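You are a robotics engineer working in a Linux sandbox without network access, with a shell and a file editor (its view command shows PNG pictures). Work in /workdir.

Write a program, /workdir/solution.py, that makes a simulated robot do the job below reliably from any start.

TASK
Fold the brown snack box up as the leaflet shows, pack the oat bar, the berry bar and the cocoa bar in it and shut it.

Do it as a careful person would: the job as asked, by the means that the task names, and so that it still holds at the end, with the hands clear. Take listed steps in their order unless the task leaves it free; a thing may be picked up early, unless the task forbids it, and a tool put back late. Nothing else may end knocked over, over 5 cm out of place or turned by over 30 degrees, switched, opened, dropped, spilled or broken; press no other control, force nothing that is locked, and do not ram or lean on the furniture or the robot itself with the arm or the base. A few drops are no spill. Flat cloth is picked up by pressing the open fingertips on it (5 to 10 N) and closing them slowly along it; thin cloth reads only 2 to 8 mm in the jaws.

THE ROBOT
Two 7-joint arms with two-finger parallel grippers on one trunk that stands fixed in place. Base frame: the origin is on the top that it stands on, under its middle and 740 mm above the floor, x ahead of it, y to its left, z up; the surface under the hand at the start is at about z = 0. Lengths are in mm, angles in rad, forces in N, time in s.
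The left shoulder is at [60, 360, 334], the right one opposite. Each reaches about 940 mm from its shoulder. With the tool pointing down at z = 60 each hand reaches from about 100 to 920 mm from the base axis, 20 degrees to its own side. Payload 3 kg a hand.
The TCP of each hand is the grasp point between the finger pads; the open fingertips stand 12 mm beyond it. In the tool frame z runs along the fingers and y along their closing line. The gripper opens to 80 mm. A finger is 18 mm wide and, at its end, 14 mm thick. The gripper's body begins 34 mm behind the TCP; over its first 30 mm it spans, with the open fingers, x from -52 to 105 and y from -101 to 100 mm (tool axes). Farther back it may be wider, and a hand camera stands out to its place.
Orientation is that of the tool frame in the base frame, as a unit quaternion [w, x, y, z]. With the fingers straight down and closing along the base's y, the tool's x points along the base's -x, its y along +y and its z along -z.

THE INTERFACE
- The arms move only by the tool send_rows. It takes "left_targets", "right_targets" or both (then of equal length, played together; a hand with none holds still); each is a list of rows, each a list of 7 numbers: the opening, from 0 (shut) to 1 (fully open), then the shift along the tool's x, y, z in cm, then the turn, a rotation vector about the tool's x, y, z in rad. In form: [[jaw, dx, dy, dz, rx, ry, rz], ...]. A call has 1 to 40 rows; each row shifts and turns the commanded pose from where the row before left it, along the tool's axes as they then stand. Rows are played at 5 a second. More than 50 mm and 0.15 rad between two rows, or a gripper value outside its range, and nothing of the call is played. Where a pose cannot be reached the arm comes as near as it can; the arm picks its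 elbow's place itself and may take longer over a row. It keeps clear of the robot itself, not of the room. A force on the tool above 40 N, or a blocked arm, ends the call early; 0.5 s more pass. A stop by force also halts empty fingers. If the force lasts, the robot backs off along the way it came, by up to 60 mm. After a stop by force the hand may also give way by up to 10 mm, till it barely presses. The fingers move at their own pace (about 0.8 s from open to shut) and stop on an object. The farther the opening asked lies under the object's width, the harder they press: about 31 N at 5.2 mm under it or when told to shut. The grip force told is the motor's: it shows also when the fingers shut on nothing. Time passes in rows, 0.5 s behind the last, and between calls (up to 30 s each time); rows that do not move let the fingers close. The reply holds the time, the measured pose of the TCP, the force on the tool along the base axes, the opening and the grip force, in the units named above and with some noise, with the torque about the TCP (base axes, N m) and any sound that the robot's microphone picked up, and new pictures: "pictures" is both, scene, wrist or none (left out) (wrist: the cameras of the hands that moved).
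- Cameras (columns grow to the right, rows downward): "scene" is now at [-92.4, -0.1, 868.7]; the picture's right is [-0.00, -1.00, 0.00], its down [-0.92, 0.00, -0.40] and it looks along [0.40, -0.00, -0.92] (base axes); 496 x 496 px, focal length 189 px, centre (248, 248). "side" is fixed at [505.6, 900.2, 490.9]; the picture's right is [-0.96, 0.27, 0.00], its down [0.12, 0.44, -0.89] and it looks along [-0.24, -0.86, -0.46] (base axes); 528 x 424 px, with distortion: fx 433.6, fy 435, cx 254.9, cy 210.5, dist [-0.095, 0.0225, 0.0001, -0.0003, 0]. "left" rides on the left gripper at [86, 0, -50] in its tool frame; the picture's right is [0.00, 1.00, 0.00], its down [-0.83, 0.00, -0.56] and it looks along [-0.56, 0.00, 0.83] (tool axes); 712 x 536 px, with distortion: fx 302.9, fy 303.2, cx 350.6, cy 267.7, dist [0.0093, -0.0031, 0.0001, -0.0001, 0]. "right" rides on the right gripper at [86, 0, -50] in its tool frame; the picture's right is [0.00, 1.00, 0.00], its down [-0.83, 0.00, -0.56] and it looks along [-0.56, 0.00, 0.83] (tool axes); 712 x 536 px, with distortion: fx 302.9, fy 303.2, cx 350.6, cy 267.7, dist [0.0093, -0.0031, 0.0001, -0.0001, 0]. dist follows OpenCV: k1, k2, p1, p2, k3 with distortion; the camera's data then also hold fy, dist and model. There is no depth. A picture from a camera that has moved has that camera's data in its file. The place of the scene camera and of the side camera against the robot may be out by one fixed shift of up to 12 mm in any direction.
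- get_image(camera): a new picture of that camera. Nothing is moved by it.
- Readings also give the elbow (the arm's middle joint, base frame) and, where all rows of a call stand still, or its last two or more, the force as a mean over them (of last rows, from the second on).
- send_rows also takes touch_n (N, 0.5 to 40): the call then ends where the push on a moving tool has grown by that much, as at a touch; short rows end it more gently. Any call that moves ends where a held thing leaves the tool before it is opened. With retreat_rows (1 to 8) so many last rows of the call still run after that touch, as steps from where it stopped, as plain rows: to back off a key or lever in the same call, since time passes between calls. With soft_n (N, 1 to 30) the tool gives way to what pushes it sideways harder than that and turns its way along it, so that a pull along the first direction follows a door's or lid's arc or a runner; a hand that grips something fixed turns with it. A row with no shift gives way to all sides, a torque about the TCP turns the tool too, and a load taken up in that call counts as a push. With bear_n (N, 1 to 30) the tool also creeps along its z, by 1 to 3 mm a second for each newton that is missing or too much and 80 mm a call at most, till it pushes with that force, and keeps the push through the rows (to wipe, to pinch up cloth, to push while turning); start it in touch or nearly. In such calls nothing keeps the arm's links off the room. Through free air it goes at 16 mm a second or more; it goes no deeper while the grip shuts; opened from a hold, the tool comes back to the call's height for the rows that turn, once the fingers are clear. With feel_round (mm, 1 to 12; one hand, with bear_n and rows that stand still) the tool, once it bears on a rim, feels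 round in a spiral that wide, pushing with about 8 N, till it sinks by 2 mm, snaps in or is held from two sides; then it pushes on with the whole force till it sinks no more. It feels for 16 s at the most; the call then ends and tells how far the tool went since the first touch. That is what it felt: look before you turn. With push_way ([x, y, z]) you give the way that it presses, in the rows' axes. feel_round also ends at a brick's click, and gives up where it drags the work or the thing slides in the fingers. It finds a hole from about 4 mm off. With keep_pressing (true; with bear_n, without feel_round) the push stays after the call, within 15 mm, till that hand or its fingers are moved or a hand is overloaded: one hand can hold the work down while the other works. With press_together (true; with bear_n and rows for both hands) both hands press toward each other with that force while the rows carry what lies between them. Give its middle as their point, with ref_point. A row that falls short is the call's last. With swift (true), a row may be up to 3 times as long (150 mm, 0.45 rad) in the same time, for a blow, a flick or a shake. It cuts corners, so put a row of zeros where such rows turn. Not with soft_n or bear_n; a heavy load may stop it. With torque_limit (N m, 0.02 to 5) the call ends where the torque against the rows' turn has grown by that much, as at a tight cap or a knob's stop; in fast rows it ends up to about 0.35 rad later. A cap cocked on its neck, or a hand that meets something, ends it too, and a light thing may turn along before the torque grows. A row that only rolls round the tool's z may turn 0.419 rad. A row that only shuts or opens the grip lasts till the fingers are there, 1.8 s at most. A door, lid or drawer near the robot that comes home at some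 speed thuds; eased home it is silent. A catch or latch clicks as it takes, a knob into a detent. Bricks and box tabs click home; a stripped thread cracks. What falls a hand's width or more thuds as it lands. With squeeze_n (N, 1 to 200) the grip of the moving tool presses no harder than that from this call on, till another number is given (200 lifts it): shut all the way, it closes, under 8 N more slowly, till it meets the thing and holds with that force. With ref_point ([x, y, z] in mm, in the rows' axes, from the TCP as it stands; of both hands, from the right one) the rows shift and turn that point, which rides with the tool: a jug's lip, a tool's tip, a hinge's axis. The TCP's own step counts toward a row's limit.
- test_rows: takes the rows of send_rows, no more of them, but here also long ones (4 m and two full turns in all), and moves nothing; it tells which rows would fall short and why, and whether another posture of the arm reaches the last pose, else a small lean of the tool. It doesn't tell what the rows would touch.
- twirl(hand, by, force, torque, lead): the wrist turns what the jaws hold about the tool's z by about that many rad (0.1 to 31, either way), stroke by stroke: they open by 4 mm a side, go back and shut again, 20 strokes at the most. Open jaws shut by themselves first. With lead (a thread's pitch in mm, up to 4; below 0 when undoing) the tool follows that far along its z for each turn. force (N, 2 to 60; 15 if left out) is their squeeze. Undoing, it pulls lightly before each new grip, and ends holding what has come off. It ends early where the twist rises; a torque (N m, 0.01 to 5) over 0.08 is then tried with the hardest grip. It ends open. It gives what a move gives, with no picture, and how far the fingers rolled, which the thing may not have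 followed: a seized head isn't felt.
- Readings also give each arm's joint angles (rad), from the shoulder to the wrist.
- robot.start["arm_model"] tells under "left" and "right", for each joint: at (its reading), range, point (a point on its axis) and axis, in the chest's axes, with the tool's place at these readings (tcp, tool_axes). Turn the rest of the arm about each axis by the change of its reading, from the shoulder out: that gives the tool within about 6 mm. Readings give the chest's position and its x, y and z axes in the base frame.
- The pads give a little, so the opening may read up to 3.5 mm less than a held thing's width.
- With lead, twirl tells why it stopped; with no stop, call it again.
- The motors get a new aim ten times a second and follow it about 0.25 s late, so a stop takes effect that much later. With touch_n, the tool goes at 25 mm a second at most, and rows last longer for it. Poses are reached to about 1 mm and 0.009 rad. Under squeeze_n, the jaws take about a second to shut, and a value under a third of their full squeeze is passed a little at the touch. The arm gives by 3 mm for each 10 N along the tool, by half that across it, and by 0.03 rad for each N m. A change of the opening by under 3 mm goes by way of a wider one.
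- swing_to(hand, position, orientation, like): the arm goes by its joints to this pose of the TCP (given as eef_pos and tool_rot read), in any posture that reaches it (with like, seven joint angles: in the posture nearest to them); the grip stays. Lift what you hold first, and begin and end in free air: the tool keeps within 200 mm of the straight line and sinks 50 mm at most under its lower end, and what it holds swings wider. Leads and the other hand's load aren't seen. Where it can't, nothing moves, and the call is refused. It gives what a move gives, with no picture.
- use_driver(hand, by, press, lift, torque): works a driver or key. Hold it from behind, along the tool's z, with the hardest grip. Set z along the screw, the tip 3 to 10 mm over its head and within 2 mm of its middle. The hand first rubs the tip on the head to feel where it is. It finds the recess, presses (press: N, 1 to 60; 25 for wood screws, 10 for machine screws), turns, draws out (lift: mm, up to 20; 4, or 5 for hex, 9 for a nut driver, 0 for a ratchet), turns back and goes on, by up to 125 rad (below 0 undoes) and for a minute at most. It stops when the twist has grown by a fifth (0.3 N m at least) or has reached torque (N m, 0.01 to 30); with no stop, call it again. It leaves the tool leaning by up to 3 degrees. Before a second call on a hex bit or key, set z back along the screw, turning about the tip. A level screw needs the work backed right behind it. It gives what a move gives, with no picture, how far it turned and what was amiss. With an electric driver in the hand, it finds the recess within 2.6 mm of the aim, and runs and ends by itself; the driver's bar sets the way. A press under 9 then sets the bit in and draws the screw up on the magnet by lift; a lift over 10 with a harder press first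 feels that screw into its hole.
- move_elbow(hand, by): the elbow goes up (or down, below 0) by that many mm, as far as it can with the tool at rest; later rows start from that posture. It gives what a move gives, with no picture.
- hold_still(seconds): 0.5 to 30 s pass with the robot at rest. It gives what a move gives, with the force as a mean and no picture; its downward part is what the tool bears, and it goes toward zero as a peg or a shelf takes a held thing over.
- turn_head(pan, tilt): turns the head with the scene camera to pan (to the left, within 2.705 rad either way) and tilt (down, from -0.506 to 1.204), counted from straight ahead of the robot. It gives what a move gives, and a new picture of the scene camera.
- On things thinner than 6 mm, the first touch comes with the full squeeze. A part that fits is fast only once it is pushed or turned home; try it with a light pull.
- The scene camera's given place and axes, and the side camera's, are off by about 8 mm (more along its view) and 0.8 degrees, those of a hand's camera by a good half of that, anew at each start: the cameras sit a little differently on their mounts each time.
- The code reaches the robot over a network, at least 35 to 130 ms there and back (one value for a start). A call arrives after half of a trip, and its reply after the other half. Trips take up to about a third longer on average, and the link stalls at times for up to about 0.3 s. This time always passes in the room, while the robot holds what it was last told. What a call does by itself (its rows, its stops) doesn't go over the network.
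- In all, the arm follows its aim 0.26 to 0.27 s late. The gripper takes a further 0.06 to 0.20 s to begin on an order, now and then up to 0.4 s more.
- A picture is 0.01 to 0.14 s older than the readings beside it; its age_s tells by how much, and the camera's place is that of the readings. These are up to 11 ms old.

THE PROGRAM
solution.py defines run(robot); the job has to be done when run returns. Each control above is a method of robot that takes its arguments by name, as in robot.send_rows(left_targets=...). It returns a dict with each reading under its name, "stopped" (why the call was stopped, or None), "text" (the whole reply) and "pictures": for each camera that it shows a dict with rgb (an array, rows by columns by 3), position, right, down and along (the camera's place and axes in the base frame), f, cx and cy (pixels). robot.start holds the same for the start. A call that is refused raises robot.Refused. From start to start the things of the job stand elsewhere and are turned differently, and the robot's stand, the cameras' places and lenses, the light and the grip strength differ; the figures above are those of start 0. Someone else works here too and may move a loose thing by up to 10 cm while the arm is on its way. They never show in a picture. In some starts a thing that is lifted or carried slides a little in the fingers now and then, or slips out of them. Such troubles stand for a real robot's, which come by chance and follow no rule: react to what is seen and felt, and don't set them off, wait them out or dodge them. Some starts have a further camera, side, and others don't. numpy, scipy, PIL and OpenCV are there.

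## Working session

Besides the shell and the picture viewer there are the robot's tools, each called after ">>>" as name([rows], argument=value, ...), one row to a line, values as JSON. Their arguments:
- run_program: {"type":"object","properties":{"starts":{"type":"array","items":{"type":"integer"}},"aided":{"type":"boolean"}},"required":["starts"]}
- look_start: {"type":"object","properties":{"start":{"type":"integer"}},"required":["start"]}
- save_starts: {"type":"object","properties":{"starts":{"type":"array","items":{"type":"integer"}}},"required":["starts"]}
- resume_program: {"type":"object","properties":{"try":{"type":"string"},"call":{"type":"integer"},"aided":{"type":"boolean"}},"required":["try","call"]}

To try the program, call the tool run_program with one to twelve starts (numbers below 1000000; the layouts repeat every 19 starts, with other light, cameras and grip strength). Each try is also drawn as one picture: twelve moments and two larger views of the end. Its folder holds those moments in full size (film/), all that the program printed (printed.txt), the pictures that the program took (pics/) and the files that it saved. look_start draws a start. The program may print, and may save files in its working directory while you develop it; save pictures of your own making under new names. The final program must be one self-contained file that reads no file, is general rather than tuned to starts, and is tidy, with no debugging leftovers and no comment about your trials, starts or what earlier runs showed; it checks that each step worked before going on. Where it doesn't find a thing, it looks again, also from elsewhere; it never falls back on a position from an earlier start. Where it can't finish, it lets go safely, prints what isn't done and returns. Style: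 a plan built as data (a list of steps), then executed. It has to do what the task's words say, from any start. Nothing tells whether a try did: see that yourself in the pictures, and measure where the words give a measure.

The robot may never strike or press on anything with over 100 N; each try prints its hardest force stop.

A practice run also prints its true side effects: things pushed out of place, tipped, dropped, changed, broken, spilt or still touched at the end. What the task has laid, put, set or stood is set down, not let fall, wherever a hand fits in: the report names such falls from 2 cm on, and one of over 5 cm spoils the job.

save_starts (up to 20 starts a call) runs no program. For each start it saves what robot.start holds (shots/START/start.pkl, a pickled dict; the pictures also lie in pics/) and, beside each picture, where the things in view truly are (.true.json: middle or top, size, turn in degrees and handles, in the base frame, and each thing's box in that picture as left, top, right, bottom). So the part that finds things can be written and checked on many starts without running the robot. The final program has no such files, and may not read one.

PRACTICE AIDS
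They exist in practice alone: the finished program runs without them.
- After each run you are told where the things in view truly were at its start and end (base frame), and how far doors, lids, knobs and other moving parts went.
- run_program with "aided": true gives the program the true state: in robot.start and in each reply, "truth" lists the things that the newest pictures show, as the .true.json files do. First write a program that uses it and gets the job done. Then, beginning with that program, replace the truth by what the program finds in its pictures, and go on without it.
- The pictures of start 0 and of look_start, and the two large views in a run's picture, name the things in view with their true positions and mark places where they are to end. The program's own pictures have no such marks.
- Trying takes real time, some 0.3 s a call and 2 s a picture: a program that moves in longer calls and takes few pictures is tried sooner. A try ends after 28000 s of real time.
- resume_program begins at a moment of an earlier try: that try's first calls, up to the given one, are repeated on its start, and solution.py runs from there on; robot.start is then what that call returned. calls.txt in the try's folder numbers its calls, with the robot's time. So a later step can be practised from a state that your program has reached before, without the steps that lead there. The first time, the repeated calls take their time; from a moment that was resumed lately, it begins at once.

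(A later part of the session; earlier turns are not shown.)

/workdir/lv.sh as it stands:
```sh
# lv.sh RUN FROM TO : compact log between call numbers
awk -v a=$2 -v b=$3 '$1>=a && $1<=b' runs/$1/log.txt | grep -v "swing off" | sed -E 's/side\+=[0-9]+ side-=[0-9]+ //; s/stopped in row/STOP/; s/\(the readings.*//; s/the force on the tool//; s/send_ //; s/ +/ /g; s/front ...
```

```bash
cd /workdir; sh lv.sh 112_start100 645 746 170 | grep -v -E "^ ?(69[5-9]|7[01][0-9]|72[0-4]) .* swing" ; echo; sh lv.sh 112_start108 505 530 200
```

```text
 645 1088.0 swing r [-0.2 0.3 87.4] F [-0.2 0.5 -0.8] w 35.5
 647 1088.0 fit_box [129, 130] (314.4,35.1,0.1) fe+=82 fe-=82 be+=86 be-=84 front=87 top=77 inner=82 back=30 flap=60 wing+=94 wing-=91 err [-0.8 0.9] 0.1 fe+-8 fe--7 inne
 648 1089.8 r [ 0.1 -0.5 45.5] F [ 0.4 -0.4 -1.8] w 35.5
 649 1091.3 r [ 0.2 -0.8 21. ] F [-0.6 -0.5 -0.9] w 35.5 touch_n=3
 650 1092.8 r [ 0.2 -0.7 21. ] F [0.1 0.8 0.7] w 47.8 squeeze_n=200
 651 1093.8 r [-0.4 -0.5 84.3] F [ 0.1 -0.4 0.2] w 47.8
 652 1095.0 r [-0.2 -0.3 84.4] F [0.6 0.2 0.1] w 0.1
 653 1096.1 r [ 0.6 43.5 45.3] F [ 0. 0.1 -0.3] w 0.1
 654 1097.5 r [ 1.2 43.5 22.9] F [-0.9 0. -0.4] w 0.1 touch_n=4
 655 1099.7 r [ 0.1 6.7 24.2] F [ 0.1 0.6 -0.6] w 0.1
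 656 1100.9 r [-0.4 13. 85.1] F [0.4 0.5 0.1] w 0.1
 657 1102.6 r [-0.2 13.1 85. ] F [0.1 0.1 0.3] w 79.6
 658 1104.4 swing r [ 58.9 -0.3 239.9] F [-0.3 0.2 -0.6] w 79.6
 659 1104.4 fit_box [131] (314.9,34.8,0.1) fe+=83 fe-=83 be+=85 be-=84 front=88 top=77 inner=82 back=29 flap=60 wing+=93 wing-=91 err [-0.3 0.6] 0.1 fe+-7 fe--7 inner-15 
 659 1104.4 find_bar [131] berry [316.3 11.8 3. 180. ] err [-0.3 -1.8 0. ] 0.0 0.2s
 659 1104.4 == STEP 20 pack cocoa real 1458 cpu 75
 660 1107.4 swing r [ 14.2 -413.2 370.1] F [1.3 0.3 0. ] w 79.6
 663 1107.4 find_bar [132, 133, 134] cocoa [ 534.2 -466.1 0. 150.1] err [ 0.2 -0.9 0. ] 0.1 0.9s
 663 1107.4 begin 22 r[534,-466,0,330,0] ah2
 664 1109.9 r [ 14.5 -413. 370.1] F [ 0.7 -0.5 -0.7] w 51.6
 665 1114.4 swing r [ 220.3 -500.7 183.8] F [1.1 1.9 6.5] w 51.6
 666 1114.4 find_bar [135] cocoa [ 535.2 -467. 0. 149.7] err [-1. -0.6 0. ] -0.3 0.4s
 667 1115.8 r [ 224.1 -502.1 178. ] F [ 0.1 -0.5 0.6] w 51.6 STOP 2 (right hand): passed its limit at 40 N 
 667 1115.8 !! TROUBLE the right hand was stopped: STOP 2 (right hand): passed its limit at 40 N 
 668 1120.4 swing r [ 15. -412.7 370.1] F [-0.4 -0.1 -0.2] w 51.6
 669 1123.3 swing l [ 58.2 -0.3 248.9] F [ 0.3 -0.7 -1.1] w 79.4
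 671 1123.3 fit_box [136, 137] (314.8,34.2,0.2) fe+=82 fe-=83 be+=86 be-=84 front=87 top=77 inner=82 back=29 flap=60 wing+=93 wing-=91 err [-0.4 0. ] 0.2 fe+-7 fe--7 top-
 672 1126.6 swing l [-33.4 495.8 380. ] F [ 0.6 -0.5 0.2] w 79.4
 675 1126.6 find_bar [138, 139, 140] cocoa [ 533.9 -465.8 0. 150.2] err [ 0.7 -1. 0. ] 0.2 0.9s
 675 1126.6 begin 22 r[534,-466,0,330,0] ah2 ea22
 676 1132.4 swing r [ 218.4 -500.4 182.7] F [2. 0.9 3.8] w 51.6
 677 1132.4 find_bar [141] cocoa [ 535.1 -466.9 0. 149.7] err [-0.9 -0.6 0. ] -0.3 0.3s
 678 1134.3 r [ 218. -501.8 57.4] F [-0.2 -0.5 1. ] w 51.6
 679 1136.4 r [ 218.5 -501.4 19.9] F [ 0.3 0.5 -0.4] w 51.6 touch_n=4
 680 1138.0 r [ 218.5 -501.5 19.8] F [-0.3 -0.4 0.4] w 35.9 squeeze_n=16
 681 1140.4 r [ 218.9 -501.7 180.7] F [ 0.6 -0.8 -0.4] w 35.9
 682 1141.8 swing r [ 133.7 -504.3 217.7] F [-0.5 -0.1 -0.7] w 35.9
 683 1143.1 swing r [ 50.7 -500.7 231. ] F [-0.1 -0.6 1.9] w 35.9
 684 1144.6 swing r [ 119.7 -342.3 237.4] F [-0.8 -0.6 0.4] w 35.9
 685 1146.0 swing r [ 103.9 -146.5 238.6] F [ 0.2 -1.3 -1. ] w 35.9
 686 1147.5 swing r [-15.1 37.8 234. ] F [ 0.3 -0.4 -1. ] w 35.9
 687 1148.5 swing r [ -0.2 38.2 184.3] F [ 0.3 0.7 -0.1] w 35.9
 689 1148.5 fit_box [142, 143] (315.4,34.3,0.1) fe+=82 fe-=83 be+=86 be-=84 front=87 top=77 inner=82 back=29 lid=85 flap=61 wing+=93 wing-=109 err [ 135.3 -128.9] -10.9 f
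 689 1148.5 fit_box [142, 143] (156.4,133.1,11.5) fe+=82 fe-=83 be+=86 be-=84 front=87 top=77 inner=82 back=33 flap=60 wing+=89 wing-=90 err [-1.9 -1.5] 0.5 side--5 fe+-7
 689 1148.5 find_box [142, 143] None true (158.0,135.0,11.0) fe+=90 fe-=90 be+=85 be-=84 front=89 top=82 inner=97 back=35 flap=58 wing+=94 wing-=93 3.5s
 690 1154.1 r [-0.2 37.7 96.5] F [ 0.4 1. -0.4] w 35.9 STOP 7 (right hand): passed its limit at 40 N 
 690 1154.1 !! TROUBLE the right hand was stopped: STOP 7 (right hand): passed its limit at 40 N 
 692 1157.0 r [-0. 37.9 87.9] F [ 0.4 -0.9 -0.7] w 35.9 touch_n=3
 693 1158.0 r [-0. 37.9 88.2] F [ 0.3 -0.5 0.4] w 47.4 squeeze_n=200
 694 1159.2 r [-0. 37.9 88.2] F [0.7 0.1 0. ] w 79.7
 697 1161.0 fit_box [144, 145] (314.0,18.5,-5.0) fe+=82 fe-=83 be+=86 be-=84 front=88 top=76 inner=82 back=30 lid=105 flap=60 wing+=93 wing-=91 err [ 130.7 -145.2] -16.6 
 697 1161.0 fit_box [144, 145] (156.9,134.8,11.2) fe+=82 fe-=83 be+=85 be-=84 front=87 top=77 inner=82 back=34 flap=59 wing+=92 wing-=91 err [-0. 0.1] -0.3 fe+-8 fe--7 to
 697 1161.0 begin 37 r[89,0,-90,45,2]
 698 1166.2 r [ 78.4 -118.4 249.1] F [-0.7 -0.4 0.4] w 40.1
 700 1168.2 fit_box [146] (156.7,135.2,11.2) fe+=82 fe-=83 be+=86 be-=84 front=87 top=77 inner=82 back=34 flap=59 wing+=92 wing-=91 err [-0.2 0.6] -0.3 fe+-8 fe--7 top-5 
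 701 1169.2 r [89.9 0.5 45.1] F [0.2 0.7 1.2] w 40.1
 702 1170.4 r [89.8 0.2 45. ] F [ 0.6 1. -0.3] w 2.6
 703 1172.4 r [155.9 -75. 45.4] F [-0.6 0.4 0.5] w 2.6
 704 1173.6 r [88.2 -0.8 45.3] F [-0.3 -0.3 -0.6] w 40.4
 705 1174.3 r [88.6 -1.4 84.8] F [0.2 0.2 0.5] w 40.4
 706 1174.3 fit_box [147] (236.2,84.3,5.1) fe+=82 fe-=83 be+=86 be-=84 front=87 top=77 inner=82 back=34 flap=59 wing+=92 wing-=91 err [-1.7 0.9] 0.1 fe+-8 fe--7 top-5 inn
 706 1174.3 begin 37 r[-89,50,90,45,1]
 708 1179.1 fit_box [148] (238.1,84.4,5.1) fe+=83 fe-=84 be+=86 be-=84 front=87 top=77 inner=82 back=34 flap=59 wing+=92 wing-=91 err [0.2 0.7] 0.1 fe+-6 fe--6 top-5 inne
 709 1180.1 r [-88.2 49.6 45.7] F [-0.4 -0.5 0.2] w 40.4
 710 1181.3 r [-88.2 49.4 44.6] F [0.2 0.9 0.4] w 2.4
 711 1183.3 r [-11. -0.4 44.7] F [ 0.1 -0.2 0.2] w 2.4
 712 1184.4 r [-88.7 49.9 44.7] F [0.4 0. 0. ] w 40.5
 713 1185.2 r [-89.1 50.4 84.5] F [-0.8 0.5 1. ] w 40.5
 714 1185.2 fit_box [149] (314.9,33.5,-0.0) fe+=84 fe-=84 be+=86 be-=84 front=87 top=77 inner=82 back=34 flap=59 wing+=92 wing-=91 err [0.7 0.7] -0.0 fe+-6 fe--5 top-5 in
 718 1190.5 find_bar [150, 151, 152] cocoa None 0.7s
 721 1193.5 find_bar [153, 154] cocoa None 0.6s
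 723 1197.4 r [ 15.7 -411.3 369.9] F [-0.6 0.1 -0.7] w 79.9
 726 1199.5 find_bar [155, 156] cocoa [329.3 15.6 3. 173.5] err [ 73.3 -98.4 3. ] -60.5 0.5s
 726 1199.5 begin 58 r[329,16,3,173,0]
 727 1201.5 r [ 143.8 -483.4 319.4] F [ 0.1 -0.2 0. ] w 52.0
 728 1203.8 swing r [ 74.8 -137.4 242. ] F [ 0.2 -0.9 -0.2] w 52.0
 729 1205.3 swing r [ 14.2 -17.4 91.7] F [-0.2 -0.4 -0.3] w 52.0
 730 1205.3 find_bar [157] cocoa None 0.1s
 730 1205.3 !! TROUBLE the cocoa bar is not where it was
 731 1206.9 r [ 14.4 -17.6 91.8] F [-0.4 -0. 0.1] w 79.9
 732 1208.8 swing r [ 58.1 0.2 249.3] F [0.5 0.2 1.7] w 79.9
 734 1208.8 fit_box [158, 159] (314.5,33.3,0.1) fe+=83 fe-=83 be+=87 be-=84 front=88 top=76 inner=82 back=34 flap=59 wing+=94 wing-=91 err [0.3 0.5] 0.1 fe+-6 fe--6 top-6
 735 1211.8 swing r [ 14.9 -411.7 369.7] F [-0.2 -0.4 -0.9] w 79.9
 738 1211.8 find_bar [160, 161, 162] cocoa None 0.7s
 739 1214.8 swing l [ 66.8 377.4 319.7] F [-0. -0.3 0.1] w 79.4
 741 1214.8 find_bar [163, 164] cocoa [326.3 38.8 3. -1.1] err [ 56.3 -114.5 3. ] -55.1 0.6s
 742 1218.1 swing l [ 50.3 -29.8 239.1] F [0.1 0.3 0.4] w 79.4
 743 1218.1 fit_box [165] (314.1,33.0,0.1) fe+=83 fe-=83 be+=88 be-=84 front=88 top=76 inner=82 back=34 flap=59 wing+=92 wing-=91 err [-0.1 0.2] 0.1 fe+-7 fe--6 top-6 inn
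 743 1218.1 find_bar [165] cocoa None 0.2s
 743 1218.1 !! TROUBLE the cocoa bar does not lie in its place in the box
 744 1219.3 swing l [ 50.7 -29. 249.5] F [-0.1 0.4 -0.5] w 79.4
 746 1219.3 fit_box [166, 167] (313.8,32.7,0.1) fe+=83 fe-=83 be+=89 be-=84 front=88 top=76 inner=82 back=34 flap=59 wing+=92 wing-=91 err [-0.3 -0. ] 0.0 fe+-7 fe--6 top

 506 834.4 fit_box [94, 95] (302.3,228.8,-0.6) fe+=87 fe-=83 be+=84 be-=83 front=85 top=81 inner=84 back=30 flap=61 wing+=95 wing-=91 err [-1.1 -0.6] 0.3 fe--6 top-5 inner-9 [0.99] 0.3s
 506 834.4 == STEP 18 pack oat real 1149 cpu 57
 506 834.4 begin 37 r[-89,-50,90,45,1]
 507 838.4 swing l [-26. 301.4 380.5] F [-0.2 0.6 0.5] w 80.0
 508 839.6 r [ 34.2 -606.1 369.9] F [-0.4 0.7 0.2] w 40.0
 509 844.5 swing r [-88.8 -49.8 85.3] F [0.2 0.6 0.1] w 40.0
 510 844.5 fit_box [96] (303.9,228.8,-0.6) fe+=87 fe-=83 be+=84 be-=82 front=85 top=81 inner=84 back=30 lid=-2 flap=61 wing+=95 wing-=91 err [ 0.5 -0.6] 0.3 fe--6 top-5 inner-9 [0.99] 0.1s
 511 845.7 r [-89.1 -50.3 44.3] F [ 1. -0.2 1.2] w 40.0
 512 846.9 r [-89.6 -50.2 44.5] F [-0.1 0.3 0.1] w 2.1
 513 850.2 r [ -73.8 -246. 44.8] F [0.1 2.3 5. ] w 2.1
 514 852.2 r [-88.5 -49.7 44.8] F [0.2 0.3 0.3] w 40.1
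 515 853.2 r [-89.8 -50.8 85.1] F [0.3 0.9 0. ] w 40.1
 516 853.2 fit_box [97] (315.1,33.2,0.2) fe+=87 fe-=83 be+=85 be-=82 front=85 top=81 inner=84 back=30 flap=61 wing+=95 wing-=91 err [ 0.9 -1.2] 0.0 fe--6 top-5 inner-9 [0.99] 0.1s
 517 858.8 swing r [ 13.2 -411. 370. ] F [-0.9 -0.7 0.5] w 40.1
 520 858.8 find_bar [98, 99, 100] oat [361.6 392.7 0. -2.4] err [0.4 1.3 0. ] -0.4 0.6s
 520 858.8 begin 7 r[362,393,0,-2,-18]
 521 861.3 r [ 13.3 -410.9 369.9] F [-0.3 -0.4 -0.3] w 52.3
 522 864.3 swing r [222. 10.2 283.1] F [-3.6 -1.9 7.9] w 50.7 stopped (right hand): passed its limit at 40 N 
 522 864.3 TIGHT {'easel': 6} [0.79, 0.4, 0.04, 1.65, -0.45, 1.34, -0.94]
 522 864.3 !! TROUBLE the right arm was stopped: stopped (right hand): passed its limit at 40 N 
 523 866.4 r [221.8 10.2 282.7] F [ 0.5 -0.5 -0.2] w 79.7
 524 868.1 swing r [-29.3 50.1 309.6] F [ 0.3 0.2 -0.1] w 79.7
 525 869.0 swing r [-28.7 50.8 249.3] F [-0.1 -0.7 0.4] w 79.7
 527 869.0 fit_box [101, 102] (314.4,33.1,0.1) fe+=87 fe-=83 be+=85 be-=84 front=87 top=81 inner=84 back=31 lid=-2 flap=60 wing+=95 wing-=90 err [ 0.2 -1.3] -0.1 fe--7 top-6 inner-9 [0.96] 0.1s
 527 869.0 fit_box [101, 102] (314.1,32.3,0.1) fe+=87 fe-=83 be+=86 be-=84 front=87 top=81 inner=84 back=31 lid=-2 flap=60 wing+=95 wing-=90 err [-0.1 -2.1] -0.1 fe--6 top-6 inner-9 [0.96] 0.1s
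 527 869.0 find_box [101, 102] (314.4,33.1,0.1) fe+=87 fe-=83 be+=85 be-=84 front=87 top=81 inner=84 back=31 lid=-2 flap=60 wing+=95 wing-=90 err [ 0.2 -1.3] -0.1 fe--7 top-6 inner-9 0.8s
 528 872.9 swing r [ 15.3 -411. 370.1] F [ 0.8 -1. 0. ] w 79.7
```

```bash
cd /workdir && wc -l core.py arms.py ways.py eyes.py job.py dbg.py && cat mkfinal.sh mkdev.sh lv.sh sub.py
```

```text
   374 core.py
   249 arms.py
   343 ways.py
   455 eyes.py
   708 job.py
   129 dbg.py
  2258 total
cat core.py arms.py ways.py eyes.py job.py > solution.py
python -c "import solution" && python -m pyflakes solution.py 2>/dev/null | head; wc -l solution.py; date
EYES=eyes.py sh mk.sh <<E
def run(robot): dev_run(robot, Eyes)
E
python -c "import solution" && rm -f log.txt looks*.pkl; python -m pyflakes solution.py 2>/dev/null | head; date
# lv.sh RUN FROM TO : compact log between call numbers
awk -v a=$2 -v b=$3 '$1>=a && $1<=b' runs/$1/log.txt | grep -v "swing off" | sed -E 's/side\+=[0-9]+ side-=[0-9]+ //; s/stopped in row/STOP/; s/\(the readings.*//; s/the force on the tool//; s/send_ //; s/ +/ /g; s/front ear/fe/g; s/back ear/be/g' | cut -c1-${4:-200}
def sub(f,a,b):
    s=open(f).read(); assert s.count(a)==1,(f,a,s.count(a)); open(f,'w').write(s.replace(a,b))
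def cut(f,a,b,new):
    s=open(f).read(); i=s.index(a); j=s.index(b,i); open(f,'w').write(s[:i]+new+s[j:])
```

```bash
cd /workdir && cat core.py
```

```text
import math
from collections import namedtuple
from itertools import product

import cv2
import numpy as np
from scipy.spatial.transform import Rotation

X, Y, Z = np.eye(3)
OTHER = {'left': 'right', 'right': 'left'}


class Trouble(Exception):
    """A step cannot be carried out."""


# ---------------------------------------------------------------- geometry

def vec(*parts):
    return np.array(parts, float)


def norm(v):
    return np.linalg.norm(v, axis=-1)


def sin(deg):
    return math.sin(math.radians(deg))


def cos(deg):
    return math.cos(math.radians(deg))


def wrap(deg, period=360):
    return (deg + period / 2) % period - period / 2


def rot(axis, deg):
    x, y, z = axis
    K = np.array([[0, -z, y], [z, 0, -x], [-y, x, 0]])
    return np.eye(3) + sin(deg) * K + (1 - cos(deg)) * K @ K


def rotvec(R):
    return Rotation.from_matrix(R).as_rotvec()


def heading(deg):
    return vec(cos(deg), sin(deg), 0)


def down(azimuth, lean=0, roll=0):
    """Fingers down, the camera toward azimuth; lean > 0 tips the wrist to the camera's side."""
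    return rot(Z, azimuth) @ rot(Y, lean) @ rot(X, roll) @ np.diag([1., -1, -1])


def between(a, b, step, turn=0.14):
    """Evenly spaced poses after a, up to and including b."""
    rv = rotvec(a[1].T @ b[1])
    n = max(1, math.ceil(max(norm(b[0] - a[0]) / step, norm(rv) / turn)))
    return [(a[0] + (b[0] - a[0]) * k / n, a[1] @ Rotation.from_rotvec(rv * k / n).as_matrix())
            for k in range(1, n + 1)]


# ---------------------------------------------------------------- the arms

DH = [(0, 334, 0), (0, 0, -90), (0, 316, 90), (82.5, 0, 90), (-82.5, 384, -90), (0, 0, 90), (88, 0, 90)]
SIGN = {'right': vec(1, 1, 1, -1, 1, -1, 1), 'left': vec(-1, 1, -1, -1, -1, -1, -1)}
ZERO = vec(0, 0, 0, 0, 0, math.pi, 0)
LIMITS = np.array([[-2.862, 2.862], [-1.728, 1.728], [-2.862, 2.862], [0.105, 3.037],
                   [-2.862, 2.862], [-0.576, 3.124], [-3.648, 2.077]])
BASE = {'left': vec(60, 360, 0), 'right': vec(60, -360, 0)}
TOOL = np.array([[-1, 0, 0, 0], [0, -1, 0, 0], [0, 0, 1, 207], [0, 0, 0, 1.]])
HAND, FINGER = 8, 9
# Spheres that cover an arm: link, centre in the link's frame, radius.
SPHERES = np.array(
    [(0, 0, 0, 20, 75), (0, 0, 0, 80, 65), (0, 0, 0, 140, 58), (0, -70, 30, 25, 55), (0, -70, -30, 25, 55),
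     (1, 0, -75, 0, 56), (1, 0, -30, 0, 60), (1, 0, -25, -70, 58), (1, 0, 0, -130, 60),
     (2, 0, 0, 30, 58), (2, 0, 0, 75, 56), (2, 0, -70, 25, 58), (2, 0, -130, 0, 58), (2, 0, -180, 0, 56),
     (3, 0, 0, -100, 58), (3, 25, 15, -55, 56), (3, 82, 58, 0, 54), (3, 82, 25, 0, 55),
     (4, 0, 0, 25, 55), (4, 0, 0, 58, 54), (4, -55, 50, 15, 56), (4, -82, 100, 0, 57),
     (5, 0, 35, 0, 50), (5, 0, 82, 0, 49), (5, 0, 0, -230, 56), (5, 0, 35, -180, 52), (5, 0, 72, -135, 34),
     (5, 0, 85, -95, 32), (5, 0, 88, -55, 38),
     (6, 0, 0, 5, 50), (6, 45, 0, 0, 50), (6, 88, 38, 0, 45), (6, 88, -10, 0, 46),
     (7, 0, 0, 70, 46), (7, 0, 55, 85, 28), (7, 0, -55, 85, 28)]
    + [(HAND, 0, y, z, r) for y in range(-80, 81, 20) for z, r in ((-55, 23), (-85, 28))]
    + [(HAND, -35, 0, -54, 21), (HAND, -35, 0, -70, 21), (HAND, 45, 0, -88, 14), (HAND, 66, 0, -78, 12),
       (HAND, 88, 0, -66, 23)]
    + [(FINGER, 0, s * y, z, r) for s in (1, -1) for y, z, r in ((8, 3, 10), (10, -18, 13))], float)
LINK, RADIUS = SPHERES[:, 0].astype(int), SPHERES[:, 4]
MAST = np.array([(0, 0, 15, 48), (0, 0, 55, 40), (50, 10, 90, 18), (50, -10, 90, 18)]
                + [(x, 0, 90, 28) for x in (20, -20, -60, -100)]
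                + [(-6 - 0.195 * (z - 100), 0, z, 21) for z in range(110, 860, 20)], float)


def frames(hand, Q):
    """Frames of the base, the seven links and the tool for each row of joint angles."""
    angles = SIGN[hand] * Q + ZERO
    c, s = np.cos(angles), np.sin(angles)
    F = np.zeros((len(Q), 9, 4, 4))
    F[:, 0] = np.eye(4)
    F[:, 0, :3, 3] = BASE[hand]
    for j, (a, d, twist) in enumerate(DH):
        ca, sa = round(cos(twist)), round(sin(twist))
        T = np.zeros((len(Q), 4, 4))
        T[:, 0, 0], T[:, 0, 1] = c[:, j], -s[:, j]
        T[:, 1, 0], T[:, 1, 1] = s[:, j] * ca, c[:, j] * ca
        T[:, 2, 0], T[:, 2, 1] = s[:, j] * sa, c[:, j] * sa
        T[:, :, 2:] = [[0, a], [-sa, -sa * d], [ca, ca * d], [0, 1]]
        F[:, j + 1] = F[:, j] @ T
    F[:, 8] = F[:, 7] @ TOOL
    return F


def tool_pose(hand, q):
    T = frames(hand, q[None])[0, 8]
    return T[:3, 3], T[:3, :3]


def solve(hand, P, R, Q, pull=0):
    """Joint angles near Q for the poses P, R, and which of them were reached."""
    rest, Q = Q, Q.copy()
    todo = np.arange(len(Q))
    for k in range(pull + 14):
        F = frames(hand, Q[todo])
        miss = np.c_[(P[todo] - F[:, 8, :3, 3]) / 300, rotvec(R[todo] @ F[:, 8, :3, :3].transpose(0, 2, 1))]
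        if k >= pull:
            off = np.abs(miss).max(1) > 1e-3
            todo, F, miss = todo[off], F[off], miss[off]
            if not len(todo):
                break
        axes = F[:, 1:8, :3, 2] * SIGN[hand][:, None]
        Jt = np.concatenate([np.cross(axes, (F[:, 8:, :3, 3] - F[:, 1:8, :3, 3]) / 300), axes], 2)
        J = Jt.transpose(0, 2, 1)
        drift = (0.7 * (k < pull) * (rest[todo] - Q[todo]))[..., None]
        step = (drift + Jt @ np.linalg.solve(J @ Jt + 1e-5 * np.eye(6), miss[..., None] - J @ drift))[..., 0]
        Q[todo] += step * np.minimum(1, 0.5 / (np.abs(step).max(1, keepdims=True) + 1e-9))
    reached = np.ones(len(Q), bool)
    reached[todo] = False
    return Q, reached


def usual_posture(hand, P, R, swivel):
    wrist, sign = P - R[:, :, 2] * 207 - BASE[hand], SIGN[hand][0]
    bearing = np.arctan2(wrist[:, 1], wrist[:, 0])
    roll = math.pi - sign * (np.arctan2(-R[:, 0, 1], R[:, 1, 1]) + math.pi - bearing)
    one = np.ones(len(P))
    return np.c_[sign * bearing - 1.2 * swivel, 0.1 - 0.3 * np.abs(swivel) * one, 1.2 * swivel * one, 2.5 * one,
                 0.6 * swivel * one, 0.6 * one, (roll + 3.927) % (2 * math.pi) - 3.927]


def joint_room(Q):
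    return np.minimum(Q - LIMITS[:, 0], LIMITS[:, 1] - Q).min(-1)


def spheres(hand, Q, jaw):
    centres = SPHERES[:, 1:4].copy()
    if hand == 'left':
        centres[np.isin(LINK, (1, 3, 5)), 1] *= -1
        centres[np.isin(LINK, (2, 4, 6)), 2] *= -1
    centres[LINK == FINGER, 1] += np.sign(centres[LINK == FINGER, 1]) * 40 * jaw
    F = frames(hand, Q)[:, np.minimum(LINK, HAND)]
    return (F[..., :3, :3] @ centres[..., None])[..., 0] + F[..., :3, 3]


def distances(A, B):
    squares = (A * A).sum(-1)[..., None] + (B * B).sum(-1)[..., None, :] - 2 * A @ np.swapaxes(B, -1, -2)
    return np.sqrt(np.maximum(squares, 0))


def arms_apart(A, B):
    """Gap between two arms' spheres; hands are known better than links and may come closer."""
    sure = 15 * np.outer(LINK >= HAND, LINK >= HAND)
    return (distances(A, B) - (RADIUS[:, None] + RADIUS - sure)).min((-1, -2))


# ---------------------------------------------------------------- the box

def both_sides(name, parent, hinge, outward, outline):
    return {name + tag: (parent.replace('*', tag), (s * hinge[0], hinge[1]), (s * outward[0], outward[1]),
                         [(s * u, v) for u, v in outline][::s]) for tag, s in (('+', 1), ('-', -1))}


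def symmetric(half):
    return half + [(-u, v) for u, v in half[::-1]]


# Panels of the flat blank in the box's frame (u across, v toward the front wall):
# parent, a point on the crease, direction away from the parent, outline.
PANELS = {
    'floor': (None, (0, -91.5), (0, 1), symmetric([(86.3, -91.5), (86.3, 91.5)])),
    **both_sides('side', 'floor', (86.3, 0), (1, 0), [(86.3, -89), (135.3, -89), (135.3, 89), (86.3, 89)]),
    **both_sides('front ear', 'side*', (112, 88), (0, 1),
                 [(90.5, 89), (133, 89), (133, 129.5), (123, 149.5), (90.5, 149.5)]),
    **both_sides('back ear', 'side*', (112, -88), (0, -1),
                 [(91.5, -89), (91.5, -143.5), (123, -143.5), (133, -123.5), (133, -89)]),
    'front': ('floor', (0, 91.5), (0, 1), symmetric([(88.5, 91.5), (88.5, 138.5)])),
    'top': ('front', (0, 138.5), (0, 1), symmetric([(86, 138.5), (86, 145.6)])),
    'inner': ('top', (0, 145.6), (0, 1), symmetric([(84.5, 145.6), (82, 192.5)])),
    'back': ('floor', (0, -91.5), (0, -1), symmetric([(88.5, -139), (88.5, -91.5)])),
    'lid': ('back', (0, -139), (0, -1), symmetric([(84, -312), (84, -139)])),
    'flap': ('lid', (0, -312), (0, -1), symmetric([(67, -353), (78, -312)])),
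    **both_sides('wing', 'lid', (82, -225), (1, 0),
                 [(84, -306), (123, -291), (123, -187), (106, -159), (92, -147), (84, -145)])}
CARD, WALL = 3.0, 50.5
BAR, BATTERY = vec(120, 36, 19), vec(140, 68, 26)
SIZES = {'oat': BAR, 'berry': BAR, 'cocoa': BAR, 'battery': BATTERY}


class Box:
    """Where the box lies, how far each crease is folded and how far the tray is tipped back (degrees)."""

    def __init__(self, xy=(0, 0), yaw=0, angles=None):
        self.xy, self.yaw = vec(*xy[:2]), yaw
        self.angles = {**dict.fromkeys(PANELS, 0.0), **(angles or {})}

    def moved(self, xy, yaw):
        return Box(xy, yaw, self.angles)

    def folded(self, angles):
        return Box(self.xy, self.yaw, {**self.angles, **angles})

    @property
    def R(self):
        return rot(Z, self.yaw)

    def at(self, *p):
        return np.r_[self.xy, 0] + self.R @ vec(*p)

    def local(self, p):
        return (p - np.r_[self.xy, 0]) @ self.R

    def pose(self, p, R):
        return self.at(*p), self.R @ R

    def placements(self):
        """For each panel the turn and shift that take its flat outline to where it is."""
        placed = {}
        for name, (parent, hinge, outward, _) in PANELS.items():
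            R0, t0 = placed[parent] if parent else (self.R, np.r_[self.xy, 0])
            R, pivot = rot((outward[1], -outward[0], 0), self.angles[name]), vec(*hinge, CARD / 2)
            placed[name] = (R0 @ R, t0 + R0 @ (pivot - R @ pivot))
        return placed

    def outline(self, names=PANELS):
        return np.vstack([np.c_[PANELS[name][3], np.zeros(len(PANELS[name][3]))] @ R.T + t
                          for name, (R, t) in self.placements().items() if name in names])

    def hull(self, names):
        """One upright block round these panels, from the table up."""
        points = self.local(self.outline(names))
        low, high = points.min(0) * (1, 1, 0), points.max(0)
        return self.R, self.at(*(low + high) / 2), (high - low) / 2

    def blocks(self):
        blocks = []
        for name, (R, t) in self.placements().items():
            outline = np.array(PANELS[name][3])
            low, high = outline.min(0), outline.max(0)
            blocks.append((R, t + R @ vec(*(low + high) / 2, CARD / 2), vec(*(high - low) / 2, CARD / 2)))
        return blocks


# ---------------------------------------------------------------- planning

def block_gap(P, radii, blocks):
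    gap = np.full(P.shape[:-2], 999.0)
    for R, centre, half in blocks:
        d = np.abs((P - centre) @ R) - half
        gap = np.minimum(gap, (norm(np.maximum(d, 0)) + np.minimum(d.max(-1), 0) - radii).min(-1))
    return gap


def easel_gap(P, radii, xy, yaw):
    L = (P - np.r_[xy, 0]) @ rot(Z, yaw)
    faces = np.maximum(-0.879 * (L[..., 0] + 96.5) + 0.477 * L[..., 2], 0.986 * (L[..., 0] - 96.5) + 0.166 * L[..., 2])
    section, end = np.maximum(faces, L[..., 2] - 265), np.abs(L[..., 1]) - 210
    outside = np.hypot(np.maximum(section, 0), np.maximum(end, 0))
    return (outside + np.minimum(np.maximum(section, end), 0) - radii).min(-1)


# One hand's way through some poses, as wished and as the arm would take it.
Way = namedtuple('Way', 'hand jaw poses cost detail', defaults=(0, None))
Track = namedtuple('Track', 'way Q spheres room cost')


class Room:
    """What the arms have to keep clear of."""

    def __init__(self):
        self.box, self.easel, self.things, self.carrier = Box(), None, {}, None
        self.wall, self.ahead = -555, 610
        self.failed = []        # postures that have not served

    def gaps(self, hand, Q, jaw, fingers=True):
        P = spheres(hand, Q, jaw)
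        moving, outer = LINK >= 2, (LINK >= 5) & (fingers | (LINK < FINGER))
        M, O = P[:, moving], P[:, outer]
        gaps = {
            'joints': joint_room(Q) * 200,
            'mast': (distances(M, MAST[:, :3]) - RADIUS[moving, None] - MAST[:, 3]).min((1, 2)),
            'itself': (distances(O, P[:, LINK <= 1]) - RADIUS[outer, None] - RADIUS[LINK <= 1]).min((1, 2)),
            'other base': (norm(O - BASE[OTHER[hand]] - np.minimum(O[..., 2:], 100) * Z) - RADIUS[outer]).min(1) - 105,
            'wall': (M[..., 1] - RADIUS[moving]).min(1) - self.wall,
            'ahead': (np.maximum(self.ahead - O[..., 0] + 0.3 * O[..., 2], O[..., 2] - 280) - RADIUS[outer]).min(1),
            'table': (O[..., 2] - RADIUS[outer]).min(1) + 10,
            'box': block_gap(O, RADIUS[outer], self.box.blocks()) + 10,
            'things': block_gap(O, RADIUS[outer], self.things.values()) + 10,
            'fingers': block_gap(P[:, LINK == FINGER], RADIUS[LINK == FINGER], self.things.values()) + 4}
        if self.easel:
            gaps['easel'] = easel_gap(M, RADIUS[moving], *self.easel)
        if hand == self.carrier:
            tool = frames(hand, Q)[:, None, 8, :3]
            bar = tool[..., 3] - 10 * Z + vec(-44, 0, 44)[:, None] * np.cross(tool[..., 1], Z)
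            gaps['bar to easel'], gaps['bar to box'] = easel_gap(bar, 28, *self.easel), block_gap(bar, 22, self.box.blocks())
        return P, gaps

    def tracks(self, ways, ignore=(), swivels=(0, 0.35, -0.35, 0.7, -0.7)):
        """All postures that take the ways, best first; from its third pose on a way may move the box."""
        found = []
        for hand, jaw, count in sorted({(w.hand, w.jaw, len(w.poses)) for w in ways}):
            group = [w for w in ways if (w.hand, w.jaw, len(w.poses)) == (hand, jaw, count)]
            index, swivel = np.repeat(np.arange(len(group)), len(swivels)), np.tile(swivels, len(group))
            P, R = (np.array([[pose[i] for pose in w.poses] for w in group]) for i in (0, 1))
            Q = usual_posture(hand, P[index, 0], R[index, 0], swivel)
            room, history = np.full(len(Q), 999.0), []
            for k in range(count):
                if not len(Q):
                    break
                Q, reached = solve(hand, P[index, k], R[index, k], Q, pull=0 if k else 8)
                S, gaps = self.gaps(hand, Q, jaw, fingers=False)
                wrist = P[index, k] - 207 * R[index, k, :, 2] - BASE[hand]
                gaps['cramped'] = np.maximum(norm(wrist[:, :2]) - 245, wrist[:, 2] - 470)
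                room = np.min([room] + [gap for name, gap in gaps.items()
                                        if name not in ignore and (name != 'box' or k < 2)], 0)
                keep = reached & (room > 0)
                history = [(q[keep], s[keep]) for q, s in history + [(Q, S)]]
                Q, room, index, swivel = Q[keep], room[keep], index[keep], swivel[keep]
            found += [Track(group[index[i]], np.array([q[i] for q, _ in history]), np.array([s[i] for _, s in history]),
                            room[i], group[index[i]].cost + 4 * abs(swivel[i])) for i in range(len(Q))]
        for hand, q in self.failed:
            found = [t._replace(cost=t.cost + 60 * (t.way.hand == hand and np.abs(t.Q[0] - q).max() < 0.2)) for t in found]
        return sorted(found, key=lambda t: -merit(t.room, t.cost))


AMPLE = 35


def merit(room, cost):
    return np.minimum(room, AMPLE) - cost


def best_pair(workers, holders, extra=lambda worker, holder: 0):
    """The tracks for two hands that leave the most room, and that room."""
    best = (-999, None, None, -999)
    for worker in workers:
        side, y = np.sign(BASE[worker.way.hand][1]), worker.way.poses[0][0][1]
        mates = [(t, worker.cost + t.cost + extra(worker.way.detail, t.way.detail) + max(0, side * (t.way.poses[0][0][1] - y) - 60) / 4)
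                 for t in holders if t.way.hand != worker.way.hand]
        mates = [(t, cost) for t, cost in mates if merit(min(worker.room, t.room), cost) > best[0]]
        if not mates:
            continue
        cost, room = vec(*(c for _, c in mates)), vec(*(min(t.room, worker.room) for t, _ in mates))
        alive = np.arange(len(mates))
        for k, held in [(k, -1) for k in range(len(worker.spheres))[::-1]] + [(0, 0)]:
            if len(alive):
                others = np.array([mates[i][0].spheres[held] for i in alive])
                room[alive] = np.minimum(room[alive], arms_apart(worker.spheres[k], others))
                alive = alive[merit(room[alive], cost[alive]) > best[0]]
        if len(alive):
            i = alive[np.argmax(merit(room[alive], cost[alive]))]
            best = (merit(room[i], cost[i]), worker, mates[i][0], room[i])
    return best[1:]
```

```bash
cd /workdir && cat arms.py
```

```text
# ---------------------------------------------------------------- moving

TIP = 12.2          # the fingertips stand this far beyond the TCP
LEAST_ROOM = 6
LEAST_CHANGE = 0.04  # of the opening; the fingers take a detour for less


def parked(hand, position, azimuth):
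    p, R = vec(*position)[None], down(azimuth)[None]
    return solve(hand, p, R, usual_posture(hand, p, R, 0), pull=8)[0][0]


PARKED = {'left': parked('left', (280, 530, 380), 160), 'right': parked('right', (330, -378, 370), 180)}


class Arms:
    """Moves the two arms and keeps track of what they were last told."""

    def __init__(self, robot, room):
        self.robot, self.room, self.reply = robot, room, robot.start
        self.jaw = {hand: round(min(1.0, self.width(hand) / 80), 1) for hand in OTHER}
        self.aim = {hand: self.pose(hand) for hand in OTHER}
        self.begun = {hand: self.joints(hand) for hand in OTHER}
        self.engaged, self.clicks = set(), 0
        self.random = np.random.default_rng(0)

    def pose(self, hand):
        w, x, y, z = self.reply[hand + '_tool_rot']
        return vec(*self.reply[hand + '_eef_pos']), Rotation.from_quat([x, y, z, w]).as_matrix()

    def joints(self, hand):
        return vec(*self.reply[hand + '_joint angles'])

    def force(self, hand):
        return vec(*self.reply[hand + '_contact_force'])

    def width(self, hand):
        return self.reply[hand + '_width']

    def body(self, hand):
        return spheres(hand, self.joints(hand)[None], self.jaw[hand])[0]

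    def rows(self, hand, poses, step):
        """Rows from the last aim through the poses; a pose's third item is a new opening."""
        last, rows = self.aim[hand], []
        for pose in poses:
            part = between(last, pose, step)
            change = pose[2] - self.jaw[hand] if len(pose) > 2 else 0
            notches = max(1, int(abs(change) / LEAST_CHANGE))
            jaws = np.round(self.jaw[hand] + change * np.ceil(np.arange(1, len(part) + 1) * notches / len(part)) / notches, 3)
            for jaw, (p, R) in zip(jaws, part):
                rows.append([float(x) for x in (jaw, *((p - last[0]) @ last[1] / 10), *rotvec(last[1].T @ R))])
                last = (p, R)
            self.jaw[hand] = float(jaws[-1])
        return rows

    def move(self, hand, *poses, step=40, still=0, push=None, may_stop=False, **options):
        """Takes the tool through the poses; tells whether it got to the end."""
        rows = self.rows(hand, poses, step)
        rows += [[self.jaw[hand], 0, 0, 0, 0, 0, 0]] * still
        if push is not None:
            options['push_way'] = [float(x) for x in push @ self.aim[hand][1]]
        stopped = None
        while rows and not stopped:
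            self.reply = self.robot.send_rows(**{hand + '_targets': rows[:40]}, pictures='none', **options)
            stopped = self.reply['stopped'] or ('out of reach' in self.reply['text'] and 'out of reach')
            self.clicks += sum(line.count('click') for line in self.reply['text'].split('\n') if 'heard' in line)
            rows = rows[40:]
        wanted = poses[-1][:2] if poses else self.aim[hand]
        (p, R), force = self.pose(hand), self.force(hand)
        loaded = norm(force) > 2
        if loaded:
            p = p - R @ (vec(0.15, 0.15, 0.3) * (force @ R))
        if stopped:
            self.aim[hand] = (p, R if norm(rotvec(R.T @ wanted[1])) > 0.02 else wanted[1])
        elif 'bear_n' in options or (norm(force) < 12 and np.abs(p - wanted[0]).max() > 1.6):
            self.aim[hand] = (p, wanted[1])
        else:
            self.aim[hand] = wanted
        if stopped and not may_stop:
            if stopped == 'out of reach':
                self.shun(hand)
            raise Trouble(f'the {hand} hand was stopped: {stopped}')
        return not stopped

    def shun(self, hand):
        """Has the next attempt begin from another posture, if there is one."""
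        self.room.failed.append((hand, self.begun[hand]))

    def shift(self, hand, by, **options):
        p, R = self.aim[hand]
        return self.move(hand, (p + by, R), **options)

    def grip(self, hand, jaw, **options):
        if jaw != self.jaw[hand] or options:
            self.jaw[hand] = jaw
            self.move(hand, still=1, **options)

    def wait(self, seconds):
        self.reply = self.robot.hold_still(seconds=seconds)

    def release(self, hand):
        if hand in self.engaged:
            self.engaged.discard(hand)
            self.shift(hand, 14 * Z, may_stop=True)

    def rise(self, hand, height=85):
        self.release(hand)
        for _ in range(3):
            if self.aim[hand][0][2] > height - 2 or self.shift(hand, Z * (height - self.aim[hand][0][2]), may_stop=True):
                return

    def routes(self, hand, goal, search, vias=(), margin=26, ceiling=2000):
        """Lists of postures that lead to the goal by free straight joint moves, simple ones first."""
        start, other = self.joints(hand), self.body(OTHER[hand])

        def gaps(Q):
            S, found = self.room.gaps(hand, Q, self.jaw[hand])
            return np.array([found.pop('joints') + 20, arms_apart(S, other), ceiling - S[:, -2, 2], *found.values()])

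        at_ends = gaps(np.array([start, goal])).min(1, keepdims=True)
        need = np.minimum(np.minimum(at_ends - 3, 0.65 * at_ends), margin)

        def free(a, b):
            Q = np.linspace(a, b, int(np.abs(b - a).max() / 0.04) + 2)
            return (gaps(Q[len(Q) // 8::len(Q) // 4 + 1]) >= need).all() and (gaps(Q) >= need).all()

        def escapes(q):
            (p, R), side = tool_pose(hand, q), np.sign(BASE[hand][1])
            steps = np.array([(0, 0, 60), (0, 0, 130), (0, 0, 220), (60, 0, 130), (0, 100 * side, 60),
                              (60, 120 * side, 150), (80, 0, 260), (0, -50 * side, 100)])
            Q, reached = solve(hand, p + steps, np.tile(R, (len(steps), 1, 1)), np.tile(q, (len(steps), 1)))
            Q = [*Q[reached]] + [q + vec(0, -a, 0, -b, 0, a + b, 0) for a, b in ((0.3, 0), (0.35, 0.25), (0.6, 0.4))]
            return [[q]] + [[q, higher] for higher in Q if free(q, higher)]

        def shortened(path):
            k = next(k for k in range(len(path) - 1, 0, -1) if k == 1 or free(path[0], path[k]))
            return [path[k]] + (shortened(path[k:]) if k < len(path) - 1 else [])

        if free(start, goal):
            yield [goal]
        for via in vias:
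            path = [start, *via, goal]
            if all(free(a, b) for a, b in zip(path, path[1:])):
                yield shortened(path)
        trees = escapes(start), escapes(goal)
        joined = [a + b[::-1] for a in trees[0] for b in trees[1]][1:]
        for path in sorted(joined, key=lambda path: norm(np.diff(path, axis=0)).sum() + 0.3 * len(path)):
            if all(free(a, b) for a, b in zip(path, path[1:])):
                yield path[1:]
        for k in range(2000 if search else 0):
            mine, yours = trees[k % 2], trees[1 - k % 2]
            path = mine[self.random.integers(len(mine))]
            path = path + [path[-1] + self.random.normal(0, 0.25, 7)]
            if free(*path[-2:]):
                mine.append(path)
                mate = min(yours, key=lambda p: norm(p[-1] - path[-1]))
                if free(path[-1], mate[-1]):
                    a, b = (mate, path) if k % 2 else (path, mate)
                    yield shortened(a + b[::-1])

    def leg(self, hand, goal):
        """One straight joint move; a short one goes by rows where the robot will not swing."""
        start, (p, R) = self.joints(hand), tool_pose(hand, goal)
        x, y, z, w = Rotation.from_matrix(R).as_quat().tolist()
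        try:
            self.reply = self.robot.swing_to(hand=hand, position=p.tolist(), orientation=[w, x, y, z], like=goal.tolist())
        except self.robot.Refused:
            return np.abs(goal - start).max() < 0.7 and self.move(
                hand, *[tool_pose(hand, q) for q in np.linspace(start, goal, 7)[1:]], may_stop=True)
        self.aim[hand] = self.pose(hand)
        if self.reply['stopped']:
            raise Trouble(f'the {hand} arm was stopped: {self.reply["stopped"]}')
        return True

    def try_swing(self, hand, goal, search=False):
        if np.abs(self.joints(hand) - goal).max() < 0.02:
            return True
        routes = self.routes(hand, goal, search)
        for _ in range(5):
            route, before = next(routes, None), self.joints(hand)
            if route is None:
                break
            if all(self.leg(hand, q) for q in route):
                return True
            if np.abs(self.joints(hand) - before).max() > 0.05:
                routes = self.routes(hand, goal, search)
        if search:
            self.room.failed.append((hand, goal))
        return False

    def swing(self, hand, goal):
        other = OTHER[hand]
        if self.try_swing(hand, goal):
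            return
        if other not in self.engaged:
            self.rise(other)
            self.try_swing(other, PARKED[other])
        if not self.try_swing(hand, goal, search=True):
            raise Trouble(f'no free way for the {hand} arm')

    def glide(self, hand, goal):
        """Like a swing, but low and in short legs, through the lane between the robot and the leaflet."""
        Q = np.linspace(self.joints(hand), goal, 8)
        F = frames(hand, Q)[:, 8]
        line, vias = np.linspace(F[0, :3, 3], F[-1, :3, 3], 8), []
        for up, x in product((0, 50, 100), (300, 275, 250, 340)):
            lane = np.maximum(x, 60 + np.sqrt(np.maximum(0, (x + 25) ** 2 - (line[:, 1] - BASE[hand][1]) ** 2)))
            via, reached = solve(hand, np.c_[lane, line[:, 1], line[:, 2] + up], F[:, :3, :3], Q)
            vias += [via[reached], via[1:-1][reached[1:-1]]]
        route = next((route for above in (70, 160, 900)
                      for route in self.routes(hand, goal, above > 100, vias, 12, line[:, 2].max() + above)), None)
        if route is None:
            raise Trouble(f'no free way for the {hand} arm')
        for a, b in zip([Q[0]] + route, route):
            for q in np.linspace(a, b, int(np.abs(b - a).max() / 0.5) + 2)[1:]:
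                p, R = tool_pose(hand, q)
                p[2] = max(p[2], line[:, 2].min())
                if not self.leg(hand, solve(hand, p[None], R[None], q[None])[0][0]):
                    raise Trouble(f'no free way for the {hand} arm')

    def park(self, hand):
        self.rise(hand)
        self.swing(hand, PARKED[hand])

    def begin(self, track):
        """Brings a hand to the start of its track, with the other arm out of the way."""
        hand, other = track.way.hand, OTHER[track.way.hand]
        self.rise(hand)
        if other not in self.engaged and arms_apart(track.spheres, self.body(other)).min() < 40:
            self.park(other)
        self.grip(hand, track.way.jaw)
        self.swing(hand, track.Q[0])
        self.begun[hand] = track.Q[0]
        return hand

    def options(self, ways, ignore=()):
        """The tracks for these ways that leave room for the other arm, best first."""
        found = []
        for track in self.room.tracks([w for w in ways if w.hand not in self.engaged], ignore):
            other = OTHER[track.way.hand]
            body = self.body(other) if other in self.engaged else spheres(other, PARKED[other][None], 1)[0]
            found.append(track._replace(room=min(track.room, arms_apart(track.spheres, body).min())))
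        return sorted((t for t in found if t.room >= LEAST_ROOM), key=lambda t: -merit(t.room, t.cost))

    def choose(self, ways, ignore=()):
        return next(iter(self.options(ways, ignore)), None)
```

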